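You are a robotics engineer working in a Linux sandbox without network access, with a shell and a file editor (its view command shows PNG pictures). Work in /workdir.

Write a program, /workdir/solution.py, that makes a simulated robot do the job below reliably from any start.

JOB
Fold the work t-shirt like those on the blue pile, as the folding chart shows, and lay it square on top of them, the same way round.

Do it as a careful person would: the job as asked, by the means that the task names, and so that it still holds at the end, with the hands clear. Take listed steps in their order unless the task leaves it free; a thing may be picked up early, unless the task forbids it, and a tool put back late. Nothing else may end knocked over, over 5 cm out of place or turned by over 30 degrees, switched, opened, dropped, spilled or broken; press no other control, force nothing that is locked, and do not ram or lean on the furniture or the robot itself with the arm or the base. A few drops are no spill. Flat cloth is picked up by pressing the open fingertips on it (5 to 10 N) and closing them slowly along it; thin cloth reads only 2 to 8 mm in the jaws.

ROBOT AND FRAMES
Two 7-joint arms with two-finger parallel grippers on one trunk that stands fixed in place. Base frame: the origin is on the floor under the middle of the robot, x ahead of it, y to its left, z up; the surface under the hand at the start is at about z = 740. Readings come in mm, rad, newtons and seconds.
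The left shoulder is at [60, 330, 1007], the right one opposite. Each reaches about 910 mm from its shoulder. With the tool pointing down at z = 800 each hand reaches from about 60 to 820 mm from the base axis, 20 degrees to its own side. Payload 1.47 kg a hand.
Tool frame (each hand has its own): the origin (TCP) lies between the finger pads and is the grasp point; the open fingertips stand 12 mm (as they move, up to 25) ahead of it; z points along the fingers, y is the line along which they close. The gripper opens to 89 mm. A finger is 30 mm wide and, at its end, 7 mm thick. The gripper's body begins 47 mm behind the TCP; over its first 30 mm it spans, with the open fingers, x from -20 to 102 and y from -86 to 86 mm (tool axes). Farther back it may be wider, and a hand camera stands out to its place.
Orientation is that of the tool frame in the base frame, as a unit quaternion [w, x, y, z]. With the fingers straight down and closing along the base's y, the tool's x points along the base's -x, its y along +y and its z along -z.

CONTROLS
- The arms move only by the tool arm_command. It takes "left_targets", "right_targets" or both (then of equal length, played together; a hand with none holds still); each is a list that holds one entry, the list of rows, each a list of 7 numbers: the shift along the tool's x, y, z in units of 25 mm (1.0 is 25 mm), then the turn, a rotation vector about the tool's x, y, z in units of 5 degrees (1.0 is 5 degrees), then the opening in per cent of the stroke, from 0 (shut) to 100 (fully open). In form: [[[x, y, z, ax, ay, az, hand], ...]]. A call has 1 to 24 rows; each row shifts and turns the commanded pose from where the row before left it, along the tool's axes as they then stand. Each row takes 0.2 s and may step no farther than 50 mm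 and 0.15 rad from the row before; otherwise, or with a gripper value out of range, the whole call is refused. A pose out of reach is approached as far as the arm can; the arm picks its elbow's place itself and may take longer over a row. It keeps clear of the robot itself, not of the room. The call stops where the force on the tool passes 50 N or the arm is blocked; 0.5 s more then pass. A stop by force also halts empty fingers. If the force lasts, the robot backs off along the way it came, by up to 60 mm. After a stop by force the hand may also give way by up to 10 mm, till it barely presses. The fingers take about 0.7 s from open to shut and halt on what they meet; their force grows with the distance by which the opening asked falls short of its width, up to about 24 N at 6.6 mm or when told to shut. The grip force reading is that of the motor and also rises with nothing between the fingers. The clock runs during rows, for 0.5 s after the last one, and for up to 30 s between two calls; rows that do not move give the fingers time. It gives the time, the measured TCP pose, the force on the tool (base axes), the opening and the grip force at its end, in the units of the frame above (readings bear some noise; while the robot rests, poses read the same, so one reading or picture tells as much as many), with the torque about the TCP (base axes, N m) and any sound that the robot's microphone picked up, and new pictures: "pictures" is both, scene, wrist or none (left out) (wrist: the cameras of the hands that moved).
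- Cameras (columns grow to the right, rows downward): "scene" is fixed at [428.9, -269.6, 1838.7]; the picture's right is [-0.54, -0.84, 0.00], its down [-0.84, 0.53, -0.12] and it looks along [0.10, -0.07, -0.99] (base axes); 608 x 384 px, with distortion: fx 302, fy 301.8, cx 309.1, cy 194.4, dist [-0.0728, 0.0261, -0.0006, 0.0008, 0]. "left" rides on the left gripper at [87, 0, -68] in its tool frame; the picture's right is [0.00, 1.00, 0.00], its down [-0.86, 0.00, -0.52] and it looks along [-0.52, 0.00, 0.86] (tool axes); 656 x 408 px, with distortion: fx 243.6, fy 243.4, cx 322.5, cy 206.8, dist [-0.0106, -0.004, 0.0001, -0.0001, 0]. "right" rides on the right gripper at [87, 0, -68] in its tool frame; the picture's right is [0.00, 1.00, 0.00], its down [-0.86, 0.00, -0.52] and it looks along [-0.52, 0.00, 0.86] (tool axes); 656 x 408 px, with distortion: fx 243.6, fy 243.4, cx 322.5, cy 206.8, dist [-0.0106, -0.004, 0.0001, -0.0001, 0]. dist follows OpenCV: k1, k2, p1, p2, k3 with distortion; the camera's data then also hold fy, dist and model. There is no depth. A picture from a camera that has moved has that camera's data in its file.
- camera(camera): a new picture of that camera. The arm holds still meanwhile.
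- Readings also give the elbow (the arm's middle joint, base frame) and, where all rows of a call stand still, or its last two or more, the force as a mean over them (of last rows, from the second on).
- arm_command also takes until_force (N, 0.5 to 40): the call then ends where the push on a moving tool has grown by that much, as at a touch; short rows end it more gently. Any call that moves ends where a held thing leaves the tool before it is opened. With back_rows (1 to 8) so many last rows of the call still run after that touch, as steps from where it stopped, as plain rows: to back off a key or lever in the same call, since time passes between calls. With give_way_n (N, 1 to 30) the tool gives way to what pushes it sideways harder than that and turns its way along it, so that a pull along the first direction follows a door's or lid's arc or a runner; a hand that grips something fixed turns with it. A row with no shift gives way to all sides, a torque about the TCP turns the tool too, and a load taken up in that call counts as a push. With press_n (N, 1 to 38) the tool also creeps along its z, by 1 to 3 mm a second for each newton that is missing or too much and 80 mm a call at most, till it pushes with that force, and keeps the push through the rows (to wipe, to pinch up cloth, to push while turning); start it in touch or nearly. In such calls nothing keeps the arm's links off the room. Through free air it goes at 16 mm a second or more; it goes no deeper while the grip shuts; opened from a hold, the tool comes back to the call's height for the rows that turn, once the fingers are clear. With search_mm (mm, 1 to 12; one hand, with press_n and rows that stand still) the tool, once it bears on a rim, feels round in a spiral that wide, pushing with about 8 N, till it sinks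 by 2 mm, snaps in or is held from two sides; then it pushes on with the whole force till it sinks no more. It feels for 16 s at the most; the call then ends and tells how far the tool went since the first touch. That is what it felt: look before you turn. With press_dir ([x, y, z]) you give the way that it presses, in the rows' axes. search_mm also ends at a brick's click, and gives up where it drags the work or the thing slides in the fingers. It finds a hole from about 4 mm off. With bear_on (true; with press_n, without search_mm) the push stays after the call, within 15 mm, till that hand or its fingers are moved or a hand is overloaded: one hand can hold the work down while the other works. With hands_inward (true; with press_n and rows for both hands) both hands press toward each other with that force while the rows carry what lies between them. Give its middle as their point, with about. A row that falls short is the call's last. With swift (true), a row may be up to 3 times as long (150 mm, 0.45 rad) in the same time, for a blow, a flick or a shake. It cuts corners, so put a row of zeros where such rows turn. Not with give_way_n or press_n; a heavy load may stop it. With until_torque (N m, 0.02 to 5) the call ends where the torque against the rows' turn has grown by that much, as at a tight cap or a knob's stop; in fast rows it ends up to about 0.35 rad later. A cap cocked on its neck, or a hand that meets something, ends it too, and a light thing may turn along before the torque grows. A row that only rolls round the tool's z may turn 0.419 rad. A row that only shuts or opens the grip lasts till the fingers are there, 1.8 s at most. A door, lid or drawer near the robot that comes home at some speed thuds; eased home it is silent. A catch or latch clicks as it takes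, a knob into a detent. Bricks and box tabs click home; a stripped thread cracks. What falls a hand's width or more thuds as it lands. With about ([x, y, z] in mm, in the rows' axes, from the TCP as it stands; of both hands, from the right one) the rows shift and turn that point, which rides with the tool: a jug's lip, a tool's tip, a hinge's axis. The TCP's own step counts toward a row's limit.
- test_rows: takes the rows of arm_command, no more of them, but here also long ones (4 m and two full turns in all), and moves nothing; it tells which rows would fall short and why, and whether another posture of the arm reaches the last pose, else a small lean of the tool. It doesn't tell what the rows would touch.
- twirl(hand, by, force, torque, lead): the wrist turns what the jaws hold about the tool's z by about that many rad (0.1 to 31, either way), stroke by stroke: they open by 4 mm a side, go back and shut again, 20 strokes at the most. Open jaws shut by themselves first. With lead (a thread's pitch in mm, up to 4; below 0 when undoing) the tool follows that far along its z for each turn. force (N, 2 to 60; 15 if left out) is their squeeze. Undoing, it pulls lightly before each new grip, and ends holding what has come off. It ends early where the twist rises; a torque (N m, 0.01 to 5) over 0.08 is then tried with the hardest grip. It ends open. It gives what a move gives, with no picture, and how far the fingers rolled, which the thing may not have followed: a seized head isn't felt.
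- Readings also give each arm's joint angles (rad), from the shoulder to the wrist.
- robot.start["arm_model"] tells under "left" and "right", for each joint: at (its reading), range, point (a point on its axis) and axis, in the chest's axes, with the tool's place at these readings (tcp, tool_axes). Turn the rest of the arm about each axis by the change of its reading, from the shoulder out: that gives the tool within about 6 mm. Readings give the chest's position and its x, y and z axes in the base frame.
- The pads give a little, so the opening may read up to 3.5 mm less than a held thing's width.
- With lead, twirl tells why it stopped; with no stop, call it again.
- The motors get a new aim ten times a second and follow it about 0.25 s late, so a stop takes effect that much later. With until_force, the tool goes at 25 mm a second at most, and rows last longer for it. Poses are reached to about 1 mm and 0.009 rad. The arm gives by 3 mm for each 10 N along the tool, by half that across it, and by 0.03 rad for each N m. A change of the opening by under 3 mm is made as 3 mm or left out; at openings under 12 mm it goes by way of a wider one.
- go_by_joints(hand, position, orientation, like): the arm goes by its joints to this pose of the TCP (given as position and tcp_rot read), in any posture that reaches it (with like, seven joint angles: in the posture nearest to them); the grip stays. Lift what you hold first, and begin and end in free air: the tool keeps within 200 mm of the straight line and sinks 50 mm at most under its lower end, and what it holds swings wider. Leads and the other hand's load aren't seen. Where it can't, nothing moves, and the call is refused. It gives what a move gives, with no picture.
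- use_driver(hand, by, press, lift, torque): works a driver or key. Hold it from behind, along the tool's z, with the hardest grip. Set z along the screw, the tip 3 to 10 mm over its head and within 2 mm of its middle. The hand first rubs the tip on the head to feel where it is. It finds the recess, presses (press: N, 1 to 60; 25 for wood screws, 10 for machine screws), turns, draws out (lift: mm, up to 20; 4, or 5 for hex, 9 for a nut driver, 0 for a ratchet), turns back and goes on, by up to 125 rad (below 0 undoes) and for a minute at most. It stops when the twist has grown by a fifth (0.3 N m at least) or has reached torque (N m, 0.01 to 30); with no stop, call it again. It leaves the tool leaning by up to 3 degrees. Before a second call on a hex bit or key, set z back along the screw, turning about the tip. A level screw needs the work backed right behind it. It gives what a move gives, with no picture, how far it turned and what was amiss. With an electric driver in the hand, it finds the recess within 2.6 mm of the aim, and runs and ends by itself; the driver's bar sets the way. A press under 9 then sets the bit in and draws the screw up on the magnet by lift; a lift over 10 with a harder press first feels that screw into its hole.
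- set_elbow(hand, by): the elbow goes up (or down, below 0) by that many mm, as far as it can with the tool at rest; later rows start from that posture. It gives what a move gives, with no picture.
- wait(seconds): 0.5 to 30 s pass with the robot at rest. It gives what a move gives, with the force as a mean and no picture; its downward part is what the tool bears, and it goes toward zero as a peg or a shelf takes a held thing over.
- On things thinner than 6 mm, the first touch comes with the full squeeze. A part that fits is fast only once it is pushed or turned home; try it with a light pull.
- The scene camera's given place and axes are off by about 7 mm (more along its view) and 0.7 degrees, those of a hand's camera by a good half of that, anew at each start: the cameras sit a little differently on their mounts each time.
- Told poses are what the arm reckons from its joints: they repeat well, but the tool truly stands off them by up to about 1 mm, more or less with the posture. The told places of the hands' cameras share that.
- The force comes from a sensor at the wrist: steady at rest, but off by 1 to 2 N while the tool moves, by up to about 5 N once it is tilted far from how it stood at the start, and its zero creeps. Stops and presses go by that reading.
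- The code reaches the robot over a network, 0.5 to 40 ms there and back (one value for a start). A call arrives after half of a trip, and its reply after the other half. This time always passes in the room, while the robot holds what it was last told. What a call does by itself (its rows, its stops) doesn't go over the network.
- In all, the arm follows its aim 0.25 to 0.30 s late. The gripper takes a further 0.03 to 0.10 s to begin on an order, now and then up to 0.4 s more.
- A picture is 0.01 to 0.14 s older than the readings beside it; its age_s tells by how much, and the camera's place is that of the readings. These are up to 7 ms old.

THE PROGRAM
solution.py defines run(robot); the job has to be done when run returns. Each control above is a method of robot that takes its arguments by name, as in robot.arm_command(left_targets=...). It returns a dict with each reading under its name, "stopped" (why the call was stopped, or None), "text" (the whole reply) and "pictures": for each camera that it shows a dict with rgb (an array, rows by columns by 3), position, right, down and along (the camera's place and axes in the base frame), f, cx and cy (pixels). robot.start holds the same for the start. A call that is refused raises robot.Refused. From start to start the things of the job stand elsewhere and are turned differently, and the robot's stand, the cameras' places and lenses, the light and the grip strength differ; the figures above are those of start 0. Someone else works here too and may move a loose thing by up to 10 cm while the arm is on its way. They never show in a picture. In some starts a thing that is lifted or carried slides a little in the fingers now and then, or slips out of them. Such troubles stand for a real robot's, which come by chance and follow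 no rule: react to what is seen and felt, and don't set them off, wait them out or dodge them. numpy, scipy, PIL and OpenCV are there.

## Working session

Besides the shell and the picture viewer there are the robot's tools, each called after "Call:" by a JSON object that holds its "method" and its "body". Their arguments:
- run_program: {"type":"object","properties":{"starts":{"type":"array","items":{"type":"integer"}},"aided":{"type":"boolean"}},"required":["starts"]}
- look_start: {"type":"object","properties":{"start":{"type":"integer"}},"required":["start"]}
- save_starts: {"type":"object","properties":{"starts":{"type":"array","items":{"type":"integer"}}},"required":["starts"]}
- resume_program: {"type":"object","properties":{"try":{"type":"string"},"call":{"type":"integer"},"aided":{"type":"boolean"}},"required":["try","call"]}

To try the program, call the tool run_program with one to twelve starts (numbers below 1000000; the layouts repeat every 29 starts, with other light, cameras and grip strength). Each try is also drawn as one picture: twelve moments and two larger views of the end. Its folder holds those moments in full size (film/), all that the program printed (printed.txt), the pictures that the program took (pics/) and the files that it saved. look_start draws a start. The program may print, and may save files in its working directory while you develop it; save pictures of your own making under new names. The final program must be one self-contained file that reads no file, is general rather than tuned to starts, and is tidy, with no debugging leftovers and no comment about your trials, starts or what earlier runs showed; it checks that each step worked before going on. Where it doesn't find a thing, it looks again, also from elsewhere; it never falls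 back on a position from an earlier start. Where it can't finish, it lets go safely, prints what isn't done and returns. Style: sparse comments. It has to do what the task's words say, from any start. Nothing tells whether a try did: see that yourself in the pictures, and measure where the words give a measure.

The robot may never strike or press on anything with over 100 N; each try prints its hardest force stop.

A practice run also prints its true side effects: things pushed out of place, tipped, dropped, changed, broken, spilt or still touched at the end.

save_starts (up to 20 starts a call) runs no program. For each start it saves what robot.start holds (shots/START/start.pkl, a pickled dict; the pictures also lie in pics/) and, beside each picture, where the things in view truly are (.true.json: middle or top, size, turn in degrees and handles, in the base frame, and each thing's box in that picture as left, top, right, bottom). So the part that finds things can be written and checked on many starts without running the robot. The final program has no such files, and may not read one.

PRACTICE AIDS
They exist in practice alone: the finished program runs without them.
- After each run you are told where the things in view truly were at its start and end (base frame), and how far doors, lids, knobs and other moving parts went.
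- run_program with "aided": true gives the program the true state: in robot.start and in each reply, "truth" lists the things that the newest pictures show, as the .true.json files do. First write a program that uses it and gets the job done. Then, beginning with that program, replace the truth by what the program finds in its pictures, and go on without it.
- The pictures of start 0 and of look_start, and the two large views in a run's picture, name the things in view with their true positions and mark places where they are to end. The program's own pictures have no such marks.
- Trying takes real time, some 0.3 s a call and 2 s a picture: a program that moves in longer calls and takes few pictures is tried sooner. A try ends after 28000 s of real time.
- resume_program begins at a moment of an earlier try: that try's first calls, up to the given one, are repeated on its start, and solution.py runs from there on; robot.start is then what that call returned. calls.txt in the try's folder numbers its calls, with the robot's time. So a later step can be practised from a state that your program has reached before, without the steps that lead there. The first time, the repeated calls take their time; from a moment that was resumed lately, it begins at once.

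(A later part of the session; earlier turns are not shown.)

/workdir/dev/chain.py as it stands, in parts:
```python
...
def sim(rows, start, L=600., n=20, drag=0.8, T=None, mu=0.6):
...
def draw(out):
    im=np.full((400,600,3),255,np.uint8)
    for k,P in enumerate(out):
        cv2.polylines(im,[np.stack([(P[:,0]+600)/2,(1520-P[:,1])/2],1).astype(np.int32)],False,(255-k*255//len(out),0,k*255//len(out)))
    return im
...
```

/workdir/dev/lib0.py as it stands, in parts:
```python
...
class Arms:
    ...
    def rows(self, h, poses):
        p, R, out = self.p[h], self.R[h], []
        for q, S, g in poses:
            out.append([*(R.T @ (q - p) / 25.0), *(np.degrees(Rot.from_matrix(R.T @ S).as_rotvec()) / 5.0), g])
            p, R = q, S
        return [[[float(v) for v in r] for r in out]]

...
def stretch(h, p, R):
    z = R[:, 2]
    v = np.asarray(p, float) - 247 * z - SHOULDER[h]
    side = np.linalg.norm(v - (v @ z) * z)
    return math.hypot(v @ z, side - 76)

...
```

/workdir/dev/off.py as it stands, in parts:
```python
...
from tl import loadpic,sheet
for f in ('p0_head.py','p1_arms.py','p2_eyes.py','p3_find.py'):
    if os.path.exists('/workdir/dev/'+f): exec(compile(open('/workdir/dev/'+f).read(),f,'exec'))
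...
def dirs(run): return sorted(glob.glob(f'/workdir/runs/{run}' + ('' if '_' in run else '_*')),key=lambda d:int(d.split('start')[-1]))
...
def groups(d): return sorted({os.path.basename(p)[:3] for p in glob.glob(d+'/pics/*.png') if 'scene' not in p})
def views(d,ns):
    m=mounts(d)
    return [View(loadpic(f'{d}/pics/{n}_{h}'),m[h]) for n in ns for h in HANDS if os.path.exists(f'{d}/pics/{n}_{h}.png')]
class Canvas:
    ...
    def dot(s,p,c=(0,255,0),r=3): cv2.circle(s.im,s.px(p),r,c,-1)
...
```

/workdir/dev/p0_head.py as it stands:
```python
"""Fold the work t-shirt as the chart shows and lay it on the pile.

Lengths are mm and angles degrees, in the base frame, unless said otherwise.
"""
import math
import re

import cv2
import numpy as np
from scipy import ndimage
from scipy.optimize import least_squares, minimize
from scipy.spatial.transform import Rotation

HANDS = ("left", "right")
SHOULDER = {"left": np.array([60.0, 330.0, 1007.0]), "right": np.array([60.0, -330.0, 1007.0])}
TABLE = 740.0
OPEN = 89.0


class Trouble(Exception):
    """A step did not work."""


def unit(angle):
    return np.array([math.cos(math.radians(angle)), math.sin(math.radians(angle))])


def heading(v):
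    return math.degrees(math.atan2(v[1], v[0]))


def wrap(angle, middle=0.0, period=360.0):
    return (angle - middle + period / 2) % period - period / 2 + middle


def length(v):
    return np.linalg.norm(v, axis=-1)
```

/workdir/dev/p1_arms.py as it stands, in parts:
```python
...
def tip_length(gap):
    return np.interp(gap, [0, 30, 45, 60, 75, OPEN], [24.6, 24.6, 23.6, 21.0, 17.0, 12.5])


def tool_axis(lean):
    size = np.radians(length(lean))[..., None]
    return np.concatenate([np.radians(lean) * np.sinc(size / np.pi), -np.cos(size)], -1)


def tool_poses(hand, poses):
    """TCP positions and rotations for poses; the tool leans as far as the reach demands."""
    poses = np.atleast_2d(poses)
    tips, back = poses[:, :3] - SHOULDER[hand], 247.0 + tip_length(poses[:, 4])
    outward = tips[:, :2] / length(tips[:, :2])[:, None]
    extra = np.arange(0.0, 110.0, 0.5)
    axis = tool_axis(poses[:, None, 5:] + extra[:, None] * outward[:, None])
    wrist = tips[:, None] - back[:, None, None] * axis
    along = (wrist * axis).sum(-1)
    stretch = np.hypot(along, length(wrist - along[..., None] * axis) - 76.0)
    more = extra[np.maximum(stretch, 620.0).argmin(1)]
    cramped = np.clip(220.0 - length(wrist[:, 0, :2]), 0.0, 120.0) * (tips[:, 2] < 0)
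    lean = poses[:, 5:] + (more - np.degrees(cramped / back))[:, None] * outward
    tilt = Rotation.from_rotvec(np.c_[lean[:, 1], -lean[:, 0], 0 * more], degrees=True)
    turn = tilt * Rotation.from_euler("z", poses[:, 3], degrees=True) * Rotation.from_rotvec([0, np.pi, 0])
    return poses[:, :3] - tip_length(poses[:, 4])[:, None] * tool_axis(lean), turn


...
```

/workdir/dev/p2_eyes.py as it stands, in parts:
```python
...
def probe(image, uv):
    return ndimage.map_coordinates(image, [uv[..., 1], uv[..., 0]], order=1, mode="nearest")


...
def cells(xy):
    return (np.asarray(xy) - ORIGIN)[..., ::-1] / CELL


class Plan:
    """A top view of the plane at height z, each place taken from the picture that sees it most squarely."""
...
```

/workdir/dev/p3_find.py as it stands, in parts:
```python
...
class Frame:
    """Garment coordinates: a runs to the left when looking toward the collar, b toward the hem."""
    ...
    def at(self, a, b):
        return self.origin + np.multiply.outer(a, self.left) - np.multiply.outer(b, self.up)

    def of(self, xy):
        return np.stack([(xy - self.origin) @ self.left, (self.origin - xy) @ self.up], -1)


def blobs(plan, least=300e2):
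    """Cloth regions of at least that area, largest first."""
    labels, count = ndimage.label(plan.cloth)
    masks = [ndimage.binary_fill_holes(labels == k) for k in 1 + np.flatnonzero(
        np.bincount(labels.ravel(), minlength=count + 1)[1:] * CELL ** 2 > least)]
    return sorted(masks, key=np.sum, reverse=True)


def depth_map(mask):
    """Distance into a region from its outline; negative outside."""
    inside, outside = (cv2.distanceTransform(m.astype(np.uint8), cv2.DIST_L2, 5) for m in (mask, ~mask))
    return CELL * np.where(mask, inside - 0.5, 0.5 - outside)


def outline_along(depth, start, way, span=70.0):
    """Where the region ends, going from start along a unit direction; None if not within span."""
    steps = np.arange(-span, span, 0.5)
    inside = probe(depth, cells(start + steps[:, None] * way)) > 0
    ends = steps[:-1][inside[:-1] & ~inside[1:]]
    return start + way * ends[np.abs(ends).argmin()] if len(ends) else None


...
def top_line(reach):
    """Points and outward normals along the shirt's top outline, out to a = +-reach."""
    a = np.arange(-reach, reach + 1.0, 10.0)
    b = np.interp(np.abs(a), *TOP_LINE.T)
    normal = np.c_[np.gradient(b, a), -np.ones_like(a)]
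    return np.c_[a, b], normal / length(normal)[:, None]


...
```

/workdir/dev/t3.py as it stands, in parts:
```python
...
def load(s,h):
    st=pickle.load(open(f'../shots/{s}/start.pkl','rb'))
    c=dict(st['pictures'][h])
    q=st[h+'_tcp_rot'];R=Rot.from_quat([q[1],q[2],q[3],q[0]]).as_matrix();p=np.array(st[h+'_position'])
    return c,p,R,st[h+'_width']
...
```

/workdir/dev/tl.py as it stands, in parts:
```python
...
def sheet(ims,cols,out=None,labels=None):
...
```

```bash
cd /workdir/dev; cat > pv.py <<'E'
from off import *
# usage: pv.py RUN/sel ...   env X,Y,RES,C,Z
ims=[];labs=[]
X=eval(os.environ.get('X','(150,870)'));Y=eval(os.environ.get('Y','(-260,600)'));res=float(os.environ.get('RES',1.6))
for f in sys.argv[1:]:
    run,_,sel=f.partition('/')
    for d in dirs(run):
        gs=groups(d)
        gs=[g for g in gs if all(json.load(open(p))['position'][2]>float(os.environ.get('H',1000)) for p in glob.glob(f'{d}/pics/{g}_[lr]*t.json'))]
        try: pick=eval('gs['+(sel or ':')+']')
        except IndexError: continue
        for g in ([pick] if isinstance(pick,str) else pick):
            ims.append(Canvas(Plan(views(d,[g]),float(os.environ.get('Z',744))),X,Y,res).im);labs.append(os.path.basename(d)+'/'+g)
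sheet(ims,int(os.environ.get('C',2)),'/workdir/v/a.png',labs)
E
python3 pv.py 014_start4/-1 014_start10/-1 014_start22/-1 014_start16/-1; for s in 4 0 10 22 7 16; do cut -c1-230 ../runs/014_start$s/log.txt; done
```

```text
4 {}
grips [651. 122.] 25 0.7392091751098633 {'left': array([486., 258.,   0., 313.,  45.,   0.,   0.]), 'right': array([650., -92.,   0., -83.,  45.,   0.,   0.])}
   touch {'left': (np.float64(2.8), np.float64(0.7)), 'right': (np.float64(1.7), np.float64(1.3))}
shut     t=23 real=48 l w=6.8 g=4 Fz=4.1 miss=2.5 | r w=4.1 g=28 Fz=5.1 miss=2.4 [[620, 45, 765], [364, 115, 789], [626, -258, 742], [325, 305, 741]] [635, 118, 742] 799.0 0.46
lay 490 -195.1611239758904 430 193.24216309904722
hang     t=33 real=147 l w=3.7 g=28 Fz=-0.6 miss=1.0 | r w=3.7 g=28 Fz=-0.7 miss=1.1 [[720, -161, 774], [301, -157, 759], [257, -144, 1237], [748, -160, 1258]] [500, -232, 1346] 1391.0 0.11
  ! t=40.7 left hand out of reach, approached as far as the arm can: row 22 (row 22: the arm would meet the other arm; short by 21.0 mm and 0.0 rad)
laid     t=42 real=233 l w=3.1 g=28 Fz=0.0 miss=0.4 | r w=3.7 g=28 Fz=-0.2 miss=0.6 [[719, -133, 748], [293, -129, 742], [241, 348, 741], [740, 296, 757]] [489, 386, 758] 802.0 0.81
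  ! t=48.0 right hand out of reach, approached as far as the arm can: row 1 (row 1: the arm would meet the other arm; short by 7.0 mm and 0.0 rad)
  ! t=49.3 right hand out of reach, approached as far as the arm can: row 3 (row 3: the arm would meet the other arm; short by 20.0 mm and 0.07 rad)
look     t=54 real=278 l w=88.7 g=0 Fz=0.0 miss=1.0 | r w=88.7 g=0 Fz=0.1 miss=1.6 [[719, -133, 748], [293, -129, 742], [241, 347, 741], [741, 295, 755]] [495, 478, 742] 772.0 0.85
0 {}
grips [758.  70.] 27 0.7088784575462341 {'left': array([588., 201.,   0., 315.,  45.,   0.,   0.]), 'right': array([ 766., -144.,    0.,  -81.,   45.,    0.,    0.])}
   touch {'left': (np.float64(2.4), np.float64(1.0)), 'right': (np.float64(2.5), np.float64(0.6))}
shut     t=25 real=58 l w=4.5 g=23 Fz=5.5 miss=3.2 | r w=4.0 g=5 Fz=4.6 miss=2.2 [[729, -16, 767], [475, 48, 789], [740, -316, 742], [427, 238, 741]] [741, 61, 742] 797.0 0.45
lay 528.0 -145.61131847646817 464.38868152353183 193.82994321583516
hang     t=36 real=217 l w=3.5 g=24 Fz=-1.1 miss=0.2 | r w=1.9 g=24 Fz=-0.8 miss=0.8 [[334, -119, 1256], [371, -97, 1010], [300, -96, 1218], [763, -95, 1232]] [540, -181, 1337] 1382.0 0.17
laid     t=44 real=351 l w=3.5 g=24 Fz=-0.1 miss=1.5 | r w=1.9 g=24 Fz=0.4 miss=1.3 [[322, 372, 742], [362, 133, 754], [299, 344, 729], [803, 333, 741]] [524, 487, 748] 795.0 0.49
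  ! t=48.6 right hand out of reach, approached as far as the arm can: row 10 (row 10: joint 2 at its end (1 is at the shoulder); short by 3.0 mm and 0.122 rad)
  ! t=50.2 right hand out of reach, approached as far as the arm can: row 1 (row 1: joint 2 at its end (1 is at the shoulder); short by 37.0 mm and 0.14 rad)
  ! t=50.2 stops so far: 1
  ! t=50.2 stopped in row 2 (right hand): the arm was blocked; the commanded pose is now the measured one
10 {'twist': 35}
grips [602. 158.] 24 0.7603752017021179 {'left': array([440., 298.,   0., 312.,  45.,   0.,   0.]), 'right': array([596., -56.,   0., -84.,  45.,   0.,   0.])}
   touch {'left': (np.float64(2.7), np.float64(0.9)), 'right': (np.float64(2.2), np.float64(0.9))}
shut     t=20 real=39 l w=5.5 g=4 Fz=4.7 miss=3.1 | r w=4.4 g=8 Fz=6.4 miss=2.2 [[570, 84, 765], [316, 160, 790], [568, -219, 744], [282, 351, 741]] [586, 157, 742] 798.0 0.46
lay 490 -194.4627746059083 430 193.8299432158352
hang     t=30 real=118 l w=3.2 g=26 Fz=-0.3 miss=0.9 | r w=3.9 g=7 Fz=-0.7 miss=1.1 [[673, -124, 780], [312, -147, 762], [242, -173, 1234], [759, -211, 1273]] [505, -220, 1363] 1413.0 0.1
  ! t=37.5 left hand out of reach, approached as far as the arm can: row 22 (row 22: the arm would meet the other arm; short by 21.0 mm and 0.0 rad)
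laid     t=39 real=204 l w=3.2 g=26 Fz=0.6 miss=0.5 | r w=3.9 g=7 Fz=0.0 miss=2.3 [[664, -110, 742], [278, -137, 757], [269, 317, 741], [724, 288, 760]] [492, 429, 777] 803.0 0.82
  ! t=43.7 right hand out of reach, approached as far as the arm can: row 1 (row 1: the arm would meet the other arm; short by 7.0 mm and 0.0 rad)
  ! t=45.0 right hand out of reach, approached as far as the arm can: row 1 (row 1: the arm would meet the other arm; short by 33.0 mm and 0.087 rad)
look     t=49 real=239 l w=88.8 g=0 Fz=0.2 miss=1.6 | r w=88.3 g=0 Fz=0.1 miss=2.9 [[664, -110, 742], [278, -137, 757], [269, 317, 741], [724, 288, 760]] [495, 485, 742] 779.0 0.86
22 {'splay': 25}
grips [638. -18.] 19 0.739554226398468 {'left': array([488., 135.,   0., 307.,  45.,   0.,   0.]), 'right': array([ 615., -231.,    0.,  -89.,   45.,    0.,    0.])}
   touch {'left': (np.float64(3.2), np.float64(1.0)), 'right': (np.float64(1.8), np.float64(0.9))}
shut     t=22 real=47 l w=5.9 g=6 Fz=3.9 miss=3.1 | r w=4.5 g=28 Fz=5.9 miss=2.5 [[600, -97, 766], [353, 2, 789], [571, -398, 743], [338, 195, 741]] [622, -27, 743] 798.0 0.45
lay 490 -194.28982132435635 416.0 193.97530660730033
hang     t=31 real=147 l w=3.8 g=27 Fz=-0.4 miss=1.2 | r w=3.8 g=28 Fz=-0.5 miss=0.8 [[705, -155, 759], [281, -147, 754], [219, -163, 1235], [711, -136, 1237]] [491, -243, 1325] 1379.0 0.12
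laid     t=36 real=207 l w=3.5 g=28 Fz=0.8 miss=1.3 | r w=3.8 g=28 Fz=-0.2 miss=1.8 [[704, -132, 742], [288, -156, 742], [250, 309, 741], [709, 317, 741]] [486, 425, 774] 797.0 0.84
look     t=43 real=230 l w=88.9 g=0 Fz=-0.3 miss=1.0 | r w=88.9 g=0 Fz=0.0 miss=0.6 [[704, -132, 742], [288, -156, 742], [250, 309, 741], [709, 317, 741]] [491, 462, 742] 774.0 0.88
7 {'wide': 235}
grips [641.  92.] 15 0.7296119928359985 {'left': array([462., 277.,   0., 303.,  45.,   0.,   0.]), 'right': array([ 584., -160.,    0.,  -93.,   45.,    0.,    0.])}
   touch {'left': (np.float64(3.8), np.float64(1.2)), 'right': (np.float64(2.3), np.float64(0.8))}
shut     t=22 real=45 l w=3.5 g=10 Fz=5.4 miss=2.3 | r w=3.9 g=7 Fz=5.3 miss=2.2 [[594, 18, 766], [354, 131, 790], [551, -282, 744], [351, 326, 741]] [622, 87, 742] 798.0 0.45
lay 490 -152.5652938339208 457.4347061660792 226.77677881223977
hang     t=32 real=132 l w=3.1 g=10 Fz=-0.3 miss=0.9 | r w=3.9 g=6 Fz=-1.0 miss=1.3 [[719, -115, 775], [264, -127, 776], [201, -114, 1283], [780, -117, 1295]] [494, -201, 1289] 1380.0 0.14
  ! t=37.2 right hand out of reach, approached as far as the arm can: row 17 (row 17: the arm would meet the other arm; short by 24.0 mm and 0.0 rad)
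  ! t=39.3 right hand out of reach, approached as far as the arm can: row 1 (row 1: the arm would meet the other arm; short by 42.0 mm and 0.017 rad)
  ! t=40.2 right hand out of reach, approached as far as the arm can: row 1 (row 1: the arm would meet the other arm; short by 28.0 mm and 0.035 rad)
  ! t=41.1 right hand out of reach, approached as far as the arm can: row 1 (row 1: the arm would meet the other arm; short by 38.0 mm and 0.07 rad)
  ! t=42.7 right hand out of reach, approached as far as the arm can: row 1 (row 1: the arm would meet the other arm; short by 35.0 mm and 0.07 rad)
  ! t=43.7 right hand out of reach, approached as far as the arm can: row 1 (row 1: the arm would meet the other arm; short by 37.0 mm and 0.07 rad)
16 {'twist': -35}
grips [658.  91.] 27 0.7160589694976807 {'left': array([489., 223.,   0., 315.,  45.,   0.,   0.]), 'right': array([ 666., -124.,    0.,  -81.,   45.,    0.,    0.])}
   touch {'left': (np.float64(1.3), np.float64(0.9)), 'right': (np.float64(1.8), np.float64(0.9))}
shut     t=21 real=46 l w=4.0 g=21 Fz=6.4 miss=2.7 | r w=4.4 g=21 Fz=5.3 miss=2.7 [[632, 9, 766], [375, 77, 790], [642, -292, 741], [337, 268, 741]] [644, 82, 744] 799.0 0.45
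lay 490 -193.4097583441793 430 194.7137143284817
hang     t=31 real=139 l w=3.6 g=21 Fz=-1.0 miss=0.3 | r w=4.0 g=21 Fz=-0.1 miss=0.4 [[704, -139, 761], [310, -121, 760], [220, -194, 1239], [663, -131, 1235]] [492, -251, 1342] 1379.0 0.13
  ! t=39.5 left hand out of reach, approached as far as the arm can: row 22 (row 22: the arm would meet the other arm; short by 30.0 mm and 0.0 rad)
laid     t=41 real=232 l w=3.2 g=20 Fz=0.2 miss=0.8 | r w=4.0 g=21 Fz=1.2 miss=0.9 [[713, -143, 742], [299, -131, 742], [239, 326, 742], [740, 327, 741]] [484, 387, 762] 801.0 0.79
  ! t=47.4 right hand out of reach, approached as far as the arm can: row 1 (row 1: the arm would meet the other arm; short by 7.0 mm and 0.0 rad)
  ! t=49.3 right hand out of reach, approached as far as the arm can: row 3 (row 3: the arm would meet the other arm; short by 21.0 mm and 0.087 rad)
look     t=54 real=276 l w=86.5 g=0 Fz=0.0 miss=1.1 | r w=88.4 g=0 Fz=0.3 miss=2.0 [[713, -143, 742], [299, -131, 742], [239, 326, 742], [740, 327, 741]] [489, 475, 746] 780.0 0.84
```

View /workdir/v/a.png

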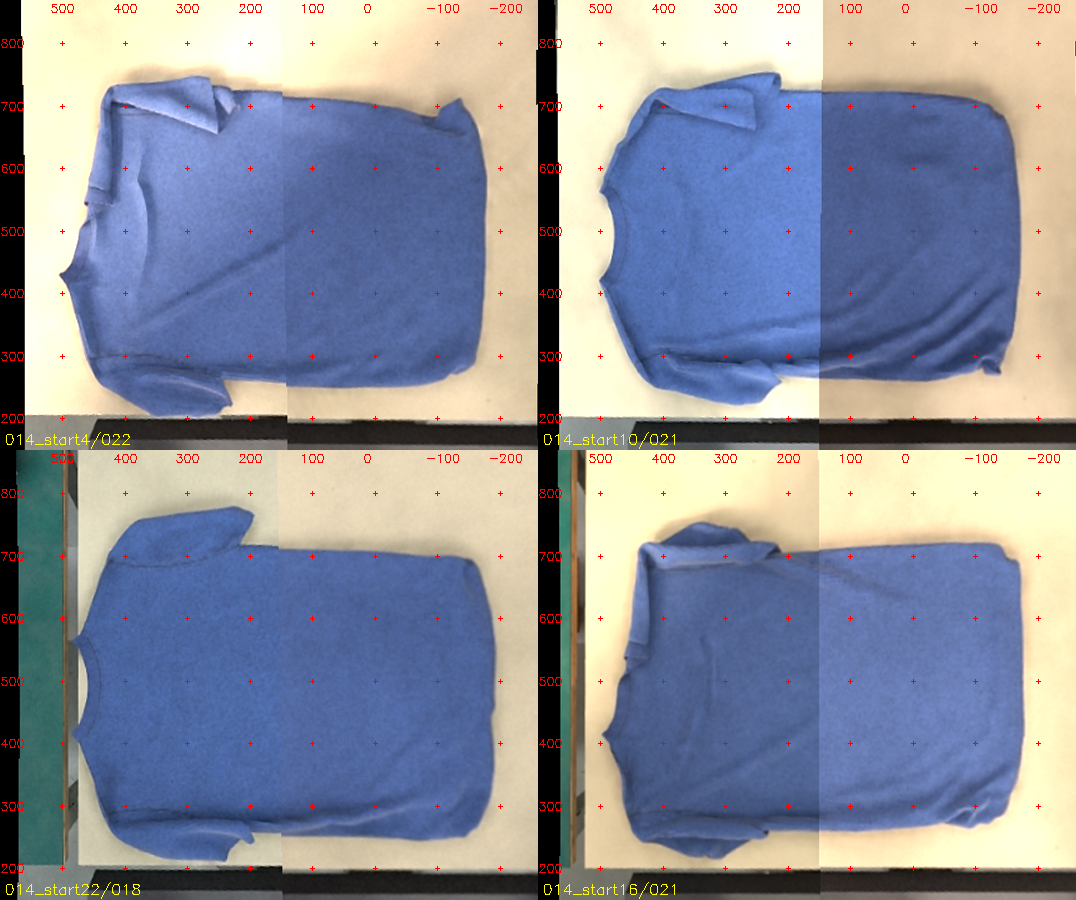

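```bash
cd /workdir/dev; cat > t5.py <<'E'
from off import *
ims=[];labs=[]
for d,g in (('014_start0',(766,-144)),('014_start4',(650,-92))):
    d=dirs(d)[0];vs=views(d,groups(d)[1:3]);P=Plan(vs)
    C=Canvas(P,X=(g[0]-330,g[0]+70),Y=(g[1]-120,g[1]+280),res=0.6);C.dot(g)
    lab=cv2.cvtColor(C.im,cv2.COLOR_BGR2LAB);lab[...,0]=cv2.createCLAHE(3,(4,4)).apply(lab[...,0]);ims.append(cv2.cvtColor(lab,cv2.COLOR_LAB2BGR))
sheet(ims,2,'/workdir/v/a.png')
E
python3 t5.py
```

```text
(no output)
```

View /workdir/v/a.png

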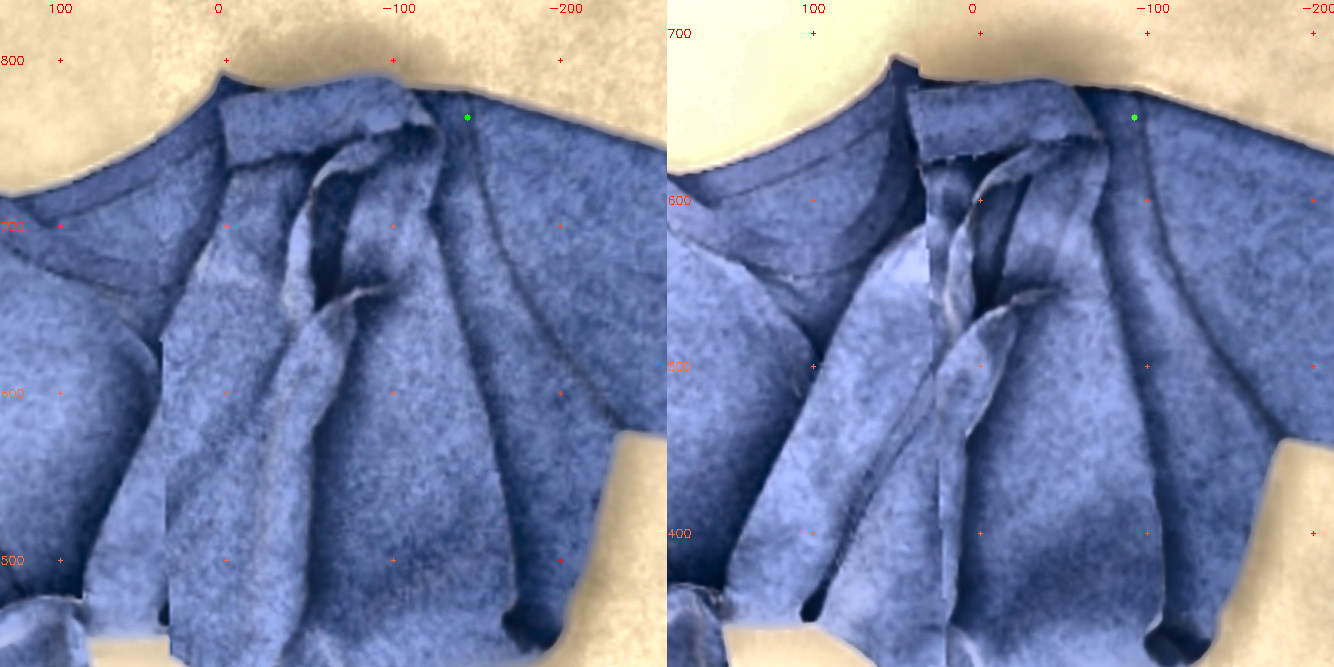

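View /workdir/runs/014_start0/film.png

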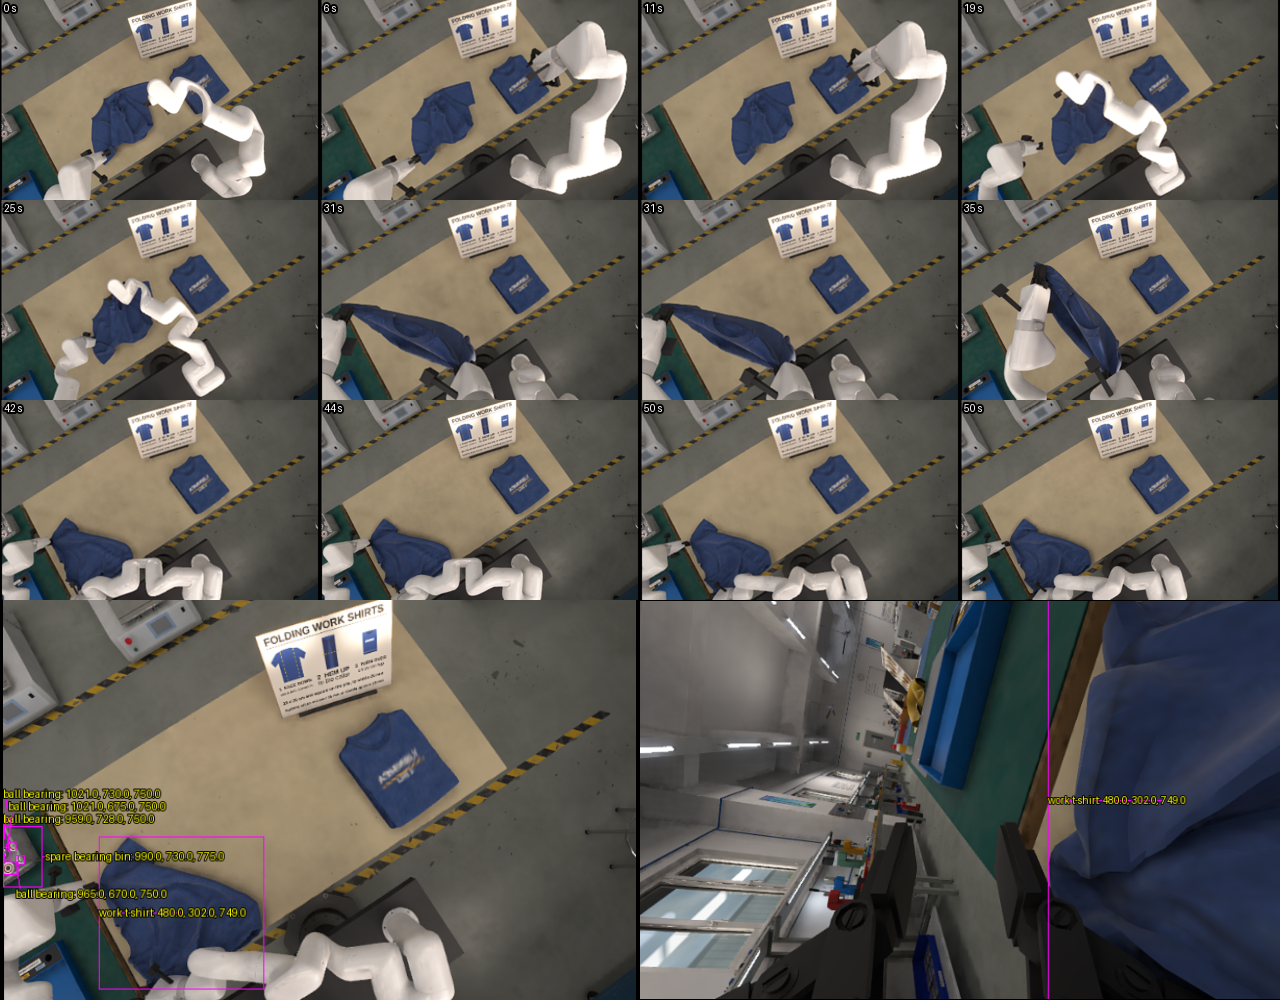

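```bash
cd /workdir/dev; cat chain.py
```

```text
import numpy as np, sys
import cv2
def sim(rows, start, L=600., n=20, drag=0.8, T=None, mu=0.6):
    dt=0.002; l=L/n
    P=np.stack([np.full(n+1,start[0]),start[1]-l*np.arange(n+1)],1).astype(float); V=P*0
    pts=np.array([start]+list(rows),float); T=T or 0.2*len(rows)+1.0
    h=np.array(start,float); out=[]; touch=None
    for i in range(int(T/dt)):
        t=i*dt; s=np.clip((t-0.15)/0.2,0,len(rows))
        aim=np.array([np.interp(s,np.arange(len(pts)),pts[:,k]) for k in (0,1)])
        h+=(aim-h)*dt/0.1
        tg=np.gradient(P,axis=0); tg/=np.linalg.norm(tg,axis=1)[:,None]+1e-9; nr=np.stack([-tg[:,1],tg[:,0]],1)
        vn=(V*nr).sum(1)
        V-=nr*(drag*vn*np.abs(vn)/1000*dt)[:,None]
        V[:,1]-=9810*dt; Q=P+V*dt; Q[0]=h
        pen=np.maximum(740-Q[:,1],0); Q[:,1]+=pen
        for it in range(25):
            for o in (0,1):
                a=np.arange(o,n,2); d=Q[a+1]-Q[a]; D=np.linalg.norm(d,axis=1)[:,None]; c=d*(D-l)/D
                w=np.where(a==0,0,0.5)[:,None]; Q[a]+=c*w; Q[a+1]-=c*(1-w)
            p2=np.maximum(740-Q[:,1],0); Q[:,1]+=p2; pen+=p2
        dx=Q[:,0]-P[:,0]; Q[:,0]-=np.sign(dx)*np.minimum(np.abs(dx),mu*pen)
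        V=(Q-P)/dt; P=Q
        if touch is None and P[-1,1]<741: touch=(round(t,2),P[-1,0].round())
        if i%50==0: out.append(P.copy())
    return out,touch
def draw(out):
    im=np.full((400,600,3),255,np.uint8)
    for k,P in enumerate(out):
        cv2.polylines(im,[np.stack([(P[:,0]+600)/2,(1520-P[:,1])/2],1).astype(np.int32)],False,(255-k*255//len(out),0,k*255//len(out)))
    return im
if __name__=='__main__':
    ims=[]
    for drag in (0.0,2.0):
      for st,rows in [((330,1400),[(230,1400),(90,1390),(-20,1330),(-30,1220),(20,1120),(90,1040),(160,970),(230,900),(290,840),(340,800),(380,780)]),
                    ((330,1400),[(200,1400),(60,1390),(0,1290),(20,1160),(90,1060),(160,980),(230,900),(290,840),(340,800),(380,780)]),
                    ((330,1420),[(200,1420),(55,1420),(0,1390),(0,1260),(50,1130),(130,1020),(210,930),(280,850),(340,800),(380,780)])]:
        out,touch=sim(rows,st,drag=drag); print(drag,touch,out[-1][-1].round(),min(P[-1,0] for P in out).round()); ims.append(draw(out))
    cv2.imwrite('../v/a.png',np.vstack([np.hstack(ims[:3]),np.hstack(ims[3:])]))
```

```bash
cd /workdir/dev; cat > t6.py <<'E'
from chain import *
def path(st,steps): return [tuple(p) for p in np.array(st)+np.cumsum(steps,0)]
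y0=-180
def fin(rows,y1=330):
    p=np.array(rows[-1]);e=np.array([y1,756.]);n=int(np.ceil(np.linalg.norm(e-p)/46));return rows+[tuple(q) for q in np.linspace(p,e,n+1)[1:]]
V={'A':((y0+144,1385),[(-48,0)]*3+[(0,-48),(10,-47),(25,-41)]),
   'B':((y0+240,1390),[(-80,0)]*3+[(0,-50),(20,-70),(40,-60)]),
   'C':((y0+300,1400),[(-100,0)]*2+[(-100,-10),(0,-60),(20,-80),(40,-60)]),
   'D':((y0,1385),[(48,0)]*3+[(-48,0)]*3+[(0,-48),(10,-47),(25,-41)])}
ims=[]
for drag in (0.0,2.0,5.0):
  for k,(st,steps) in V.items():
    out,touch=sim(fin(path(st,steps)),st,drag=drag); print(drag,k,touch,out[-1][-1].round(),min(P[-1,0] for P in out).round()); ims.append(cv2.resize(draw(out[:30]),None,fx=.6,fy=.6,interpolation=cv2.INTER_AREA))
cv2.imwrite('../v/a.png',np.vstack([np.hstack(ims[i:i+4]) for i in (0,4,8)]))
E
python3 t6.py
```

```text
0.0 A (1.07, np.float64(-280.0)) [-209.  740.] -299.0
0.0 B (1.2, np.float64(-405.0)) [-209.  740.] -406.0
0.0 C (1.26, np.float64(-452.0)) [-209.  740.] -456.0
0.0 D (1.9, np.float64(-419.0)) [-209.  740.] -433.0
2.0 A (1.04, np.float64(-241.0)) [-209.  740.] -257.0
2.0 B (1.05, np.float64(-265.0)) [-209.  740.] -295.0
2.0 C (1.01, np.float64(-240.0)) [-149.  740.] -283.0
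2.0 D (1.65, np.float64(-258.0)) [-209.  740.] -284.0
5.0 A (1.03, np.float64(-207.0)) [-149.  740.] -222.0
5.0 B (1.03, np.float64(-191.0)) [-149.  740.] -216.0
5.0 C (1.01, np.float64(-154.0)) [-89. 740.] -187.0
5.0 D (1.63, np.float64(-190.0)) [-149.  740.] -216.0
```

View /workdir/v/a.png

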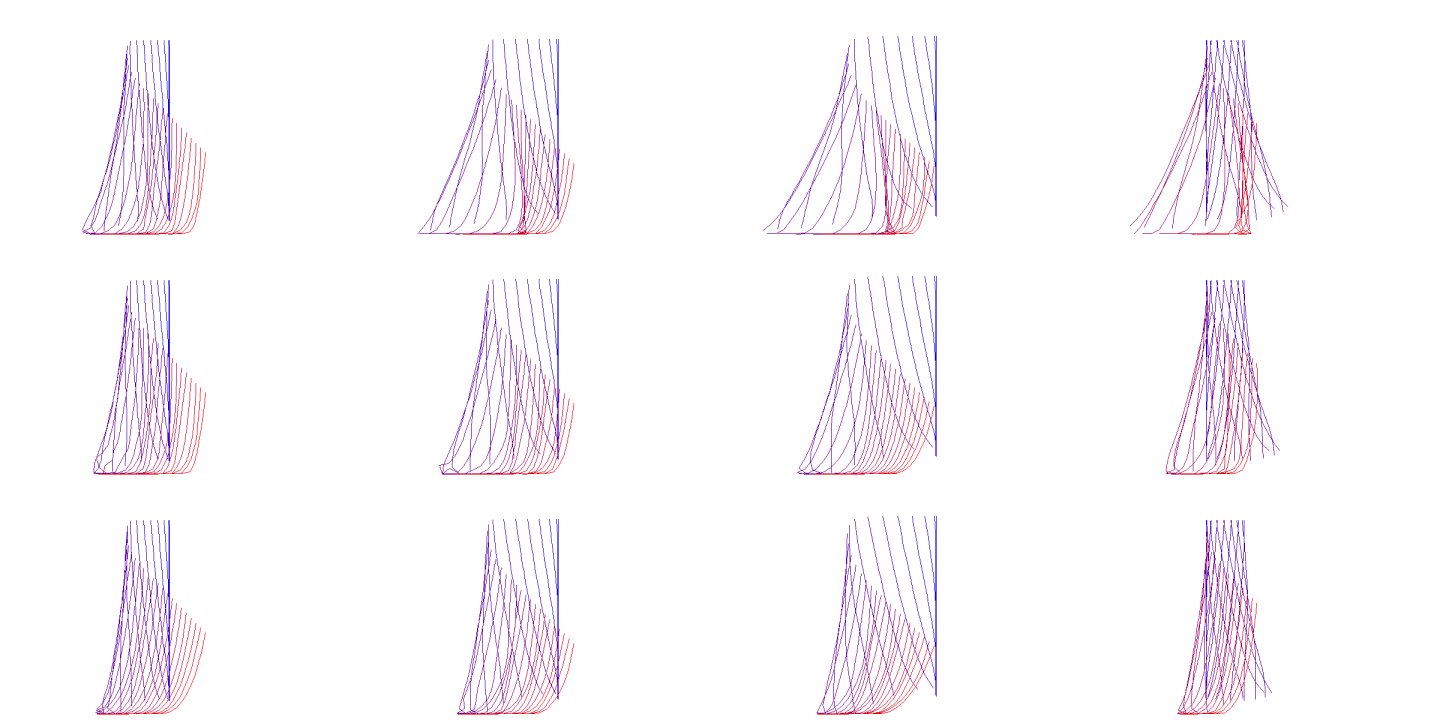

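```bash
cd /workdir/dev; python3 - <<'E'
s=open('p1_arms.py').read()
old=s[s.index("    more = extra["):s.index("    tilt = Rotation")]
new='''    allowed = -axis[..., 2] > np.cos(np.radians(np.minimum(42.0 + 0.4 * (poses[:, 2:3] - TABLE), 110.0)))
    stretch[:, 1:][~allowed[:, 1:]] = np.inf
    more = extra[np.maximum(stretch, 620.0).argmin(1)]
    beyond = np.maximum(stretch.min(1) - 622.0, 0.0)
    cramped = np.clip(220.0 - length(wrist[:, 0, :2]), 0.0, 120.0) * (tips[:, 2] < 0)
    lean = poses[:, 5:] + (more - np.degrees(cramped / back))[:, None] * outward
    reached = poses[:, :3] - np.c_[beyond[:, None] * outward, 0 * beyond]
'''
s=s.replace(old,new).replace("return poses[:, :3] - tip_length(poses[:, 4])[:, None] * tool_axis(lean), turn","return reached - tip_length(poses[:, 4])[:, None] * tool_axis(lean), turn")
open('p1_arms.py','w').write(s)
E
cat >> p3_find.py <<'E'
def fit_outline(depth, guess, points, normal, width=8.0):
    """The frame near the guess that puts the points on a region's outline, and the share that fits."""
    def fit(v, width):
        frame = Frame(v[:2], v[2])
        off = [probe(depth, cells(frame.at(*(points + s * normal).T))) + s for s in (-6, 6)]
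        return -np.exp(-0.25 * (off[0] ** 2 + off[1] ** 2) / width ** 2).mean()

    v = np.r_[guess.origin, guess.angle]
    for w in (3 * width, width):
        best = minimize(fit, v, args=(w,), method="Nelder-Mead",
                        options={"initial_simplex": v + np.r_[np.zeros((1, 3)), np.diag([6, 6, 1.5])], "xatol": 0.05, "fatol": 1e-4})
        v = best.x
    return Frame(v[:2], v[2]), -best.fun


def sides(half, first, last):
    """Points and outward normals along both sides of a garment."""
    b = np.arange(first, last + 1.0, 20.0)
    points = np.concatenate([np.c_[0 * b + s * half, b] for s in (1, -1)])
    return points, np.c_[np.sign(points[:, 0]), 0 * points[:, 0]]


def joined(*parts):
    return [np.concatenate(p) for p in zip(*parts)]


E
cat > t5.py <<'E'
from off import *
ims=[]
for d in ('014_start22','014_start10','014_start4','014_start16'):
    d=dirs(d)[0];P=Plan(views(d,groups(d)[-1:]));m=blobs(P)[0];D=depth_map(m)
    F,s=fit_outline(D,Frame((490,505),90),*joined(top_line(200),sides(225,360,620)))
    print(F.origin,round(F.angle,1),round(s,2))
    g=lambda p:np.nan*np.ones(2) if p is None else F.of(p)
    print(' top',np.array([g(outline_along(D,F.at(a,40),F.up))[1] for a in (-200,-170,-140,-110,-78,-40,0,40,78,110,140,170,200)]))
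    print(' side',np.array([[g(outline_along(D,F.at(s*222,b),s*F.left))[0] for b in range(340,680,40)] for s in (1,-1)]))
    print(' hem',np.array([g(outline_along(D,F.at(a,660),-F.up))[1] for a in range(-200,201,50)]))
E
python3 t5.py
```

```text
[492.5 484.2] 88.3 0.76
 top [48.5 38.  29.  20.  -0.5 16.5 23.5 18.5 -0.5 20.5 34.  42.5 52. ]
 side [[ 224.5  228.   227.   226.   226.5  229.5  228.5  223.   192. ]
 [-228.5 -229.5 -228.5 -230.  -229.  -226.  -225.5 -222.5 -153.5]]
 hem [645.5 661.  670.5 673.5 673.  670.5 676.  673.5 656.5]
[496.9 504.4] 89.6 0.69
 top [64.  47.  28.5 17.   7.  18.5 25.5 22.   4.  16.5 26.5 39.  52.5]
 side [[ 227.   229.   228.5  230.5  232.   230.   221.5  215.5  164.5]
 [-230.5 -228.5 -231.  -231.  -229.5 -225.5 -222.  -211.  -160. ]]
 hem [631.5 662.  668.5 673.  675.  675.5 670.  664.  646.5]
[492.6 497.6] 88.3 0.57
 top [53.  50.  47.  41.5 36.5 35.5 23.  14.   7.  18.  27.  36.  44.5]
 side [[ 223.   228.   229.   228.   226.5  225.5  220.5  205.   185.5]
 [-239.  -231.5 -230.5 -229.  -223.  -217.5 -207.5 -235.5 -168.5]]
 hem [651.  664.  671.5 671.  672.5 674.  671.5 667.  638.5]
[474.5 495.5] 92.1 0.65
 top [60.5 55.5 52.  47.  39.5 36.5 23.  11.5  8.  19.5 25.5 26.5 35.5]
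 side [[ 224.   227.5  227.   226.5  224.   219.5  229.   214.5    nan]
 [-220.  -222.5 -225.  -225.5 -226.  -226.5 -225.  -223.5 -194. ]]
 hem [652.  672.5 672.5 672.5 671.  669.  665.  655.  635.5]
```

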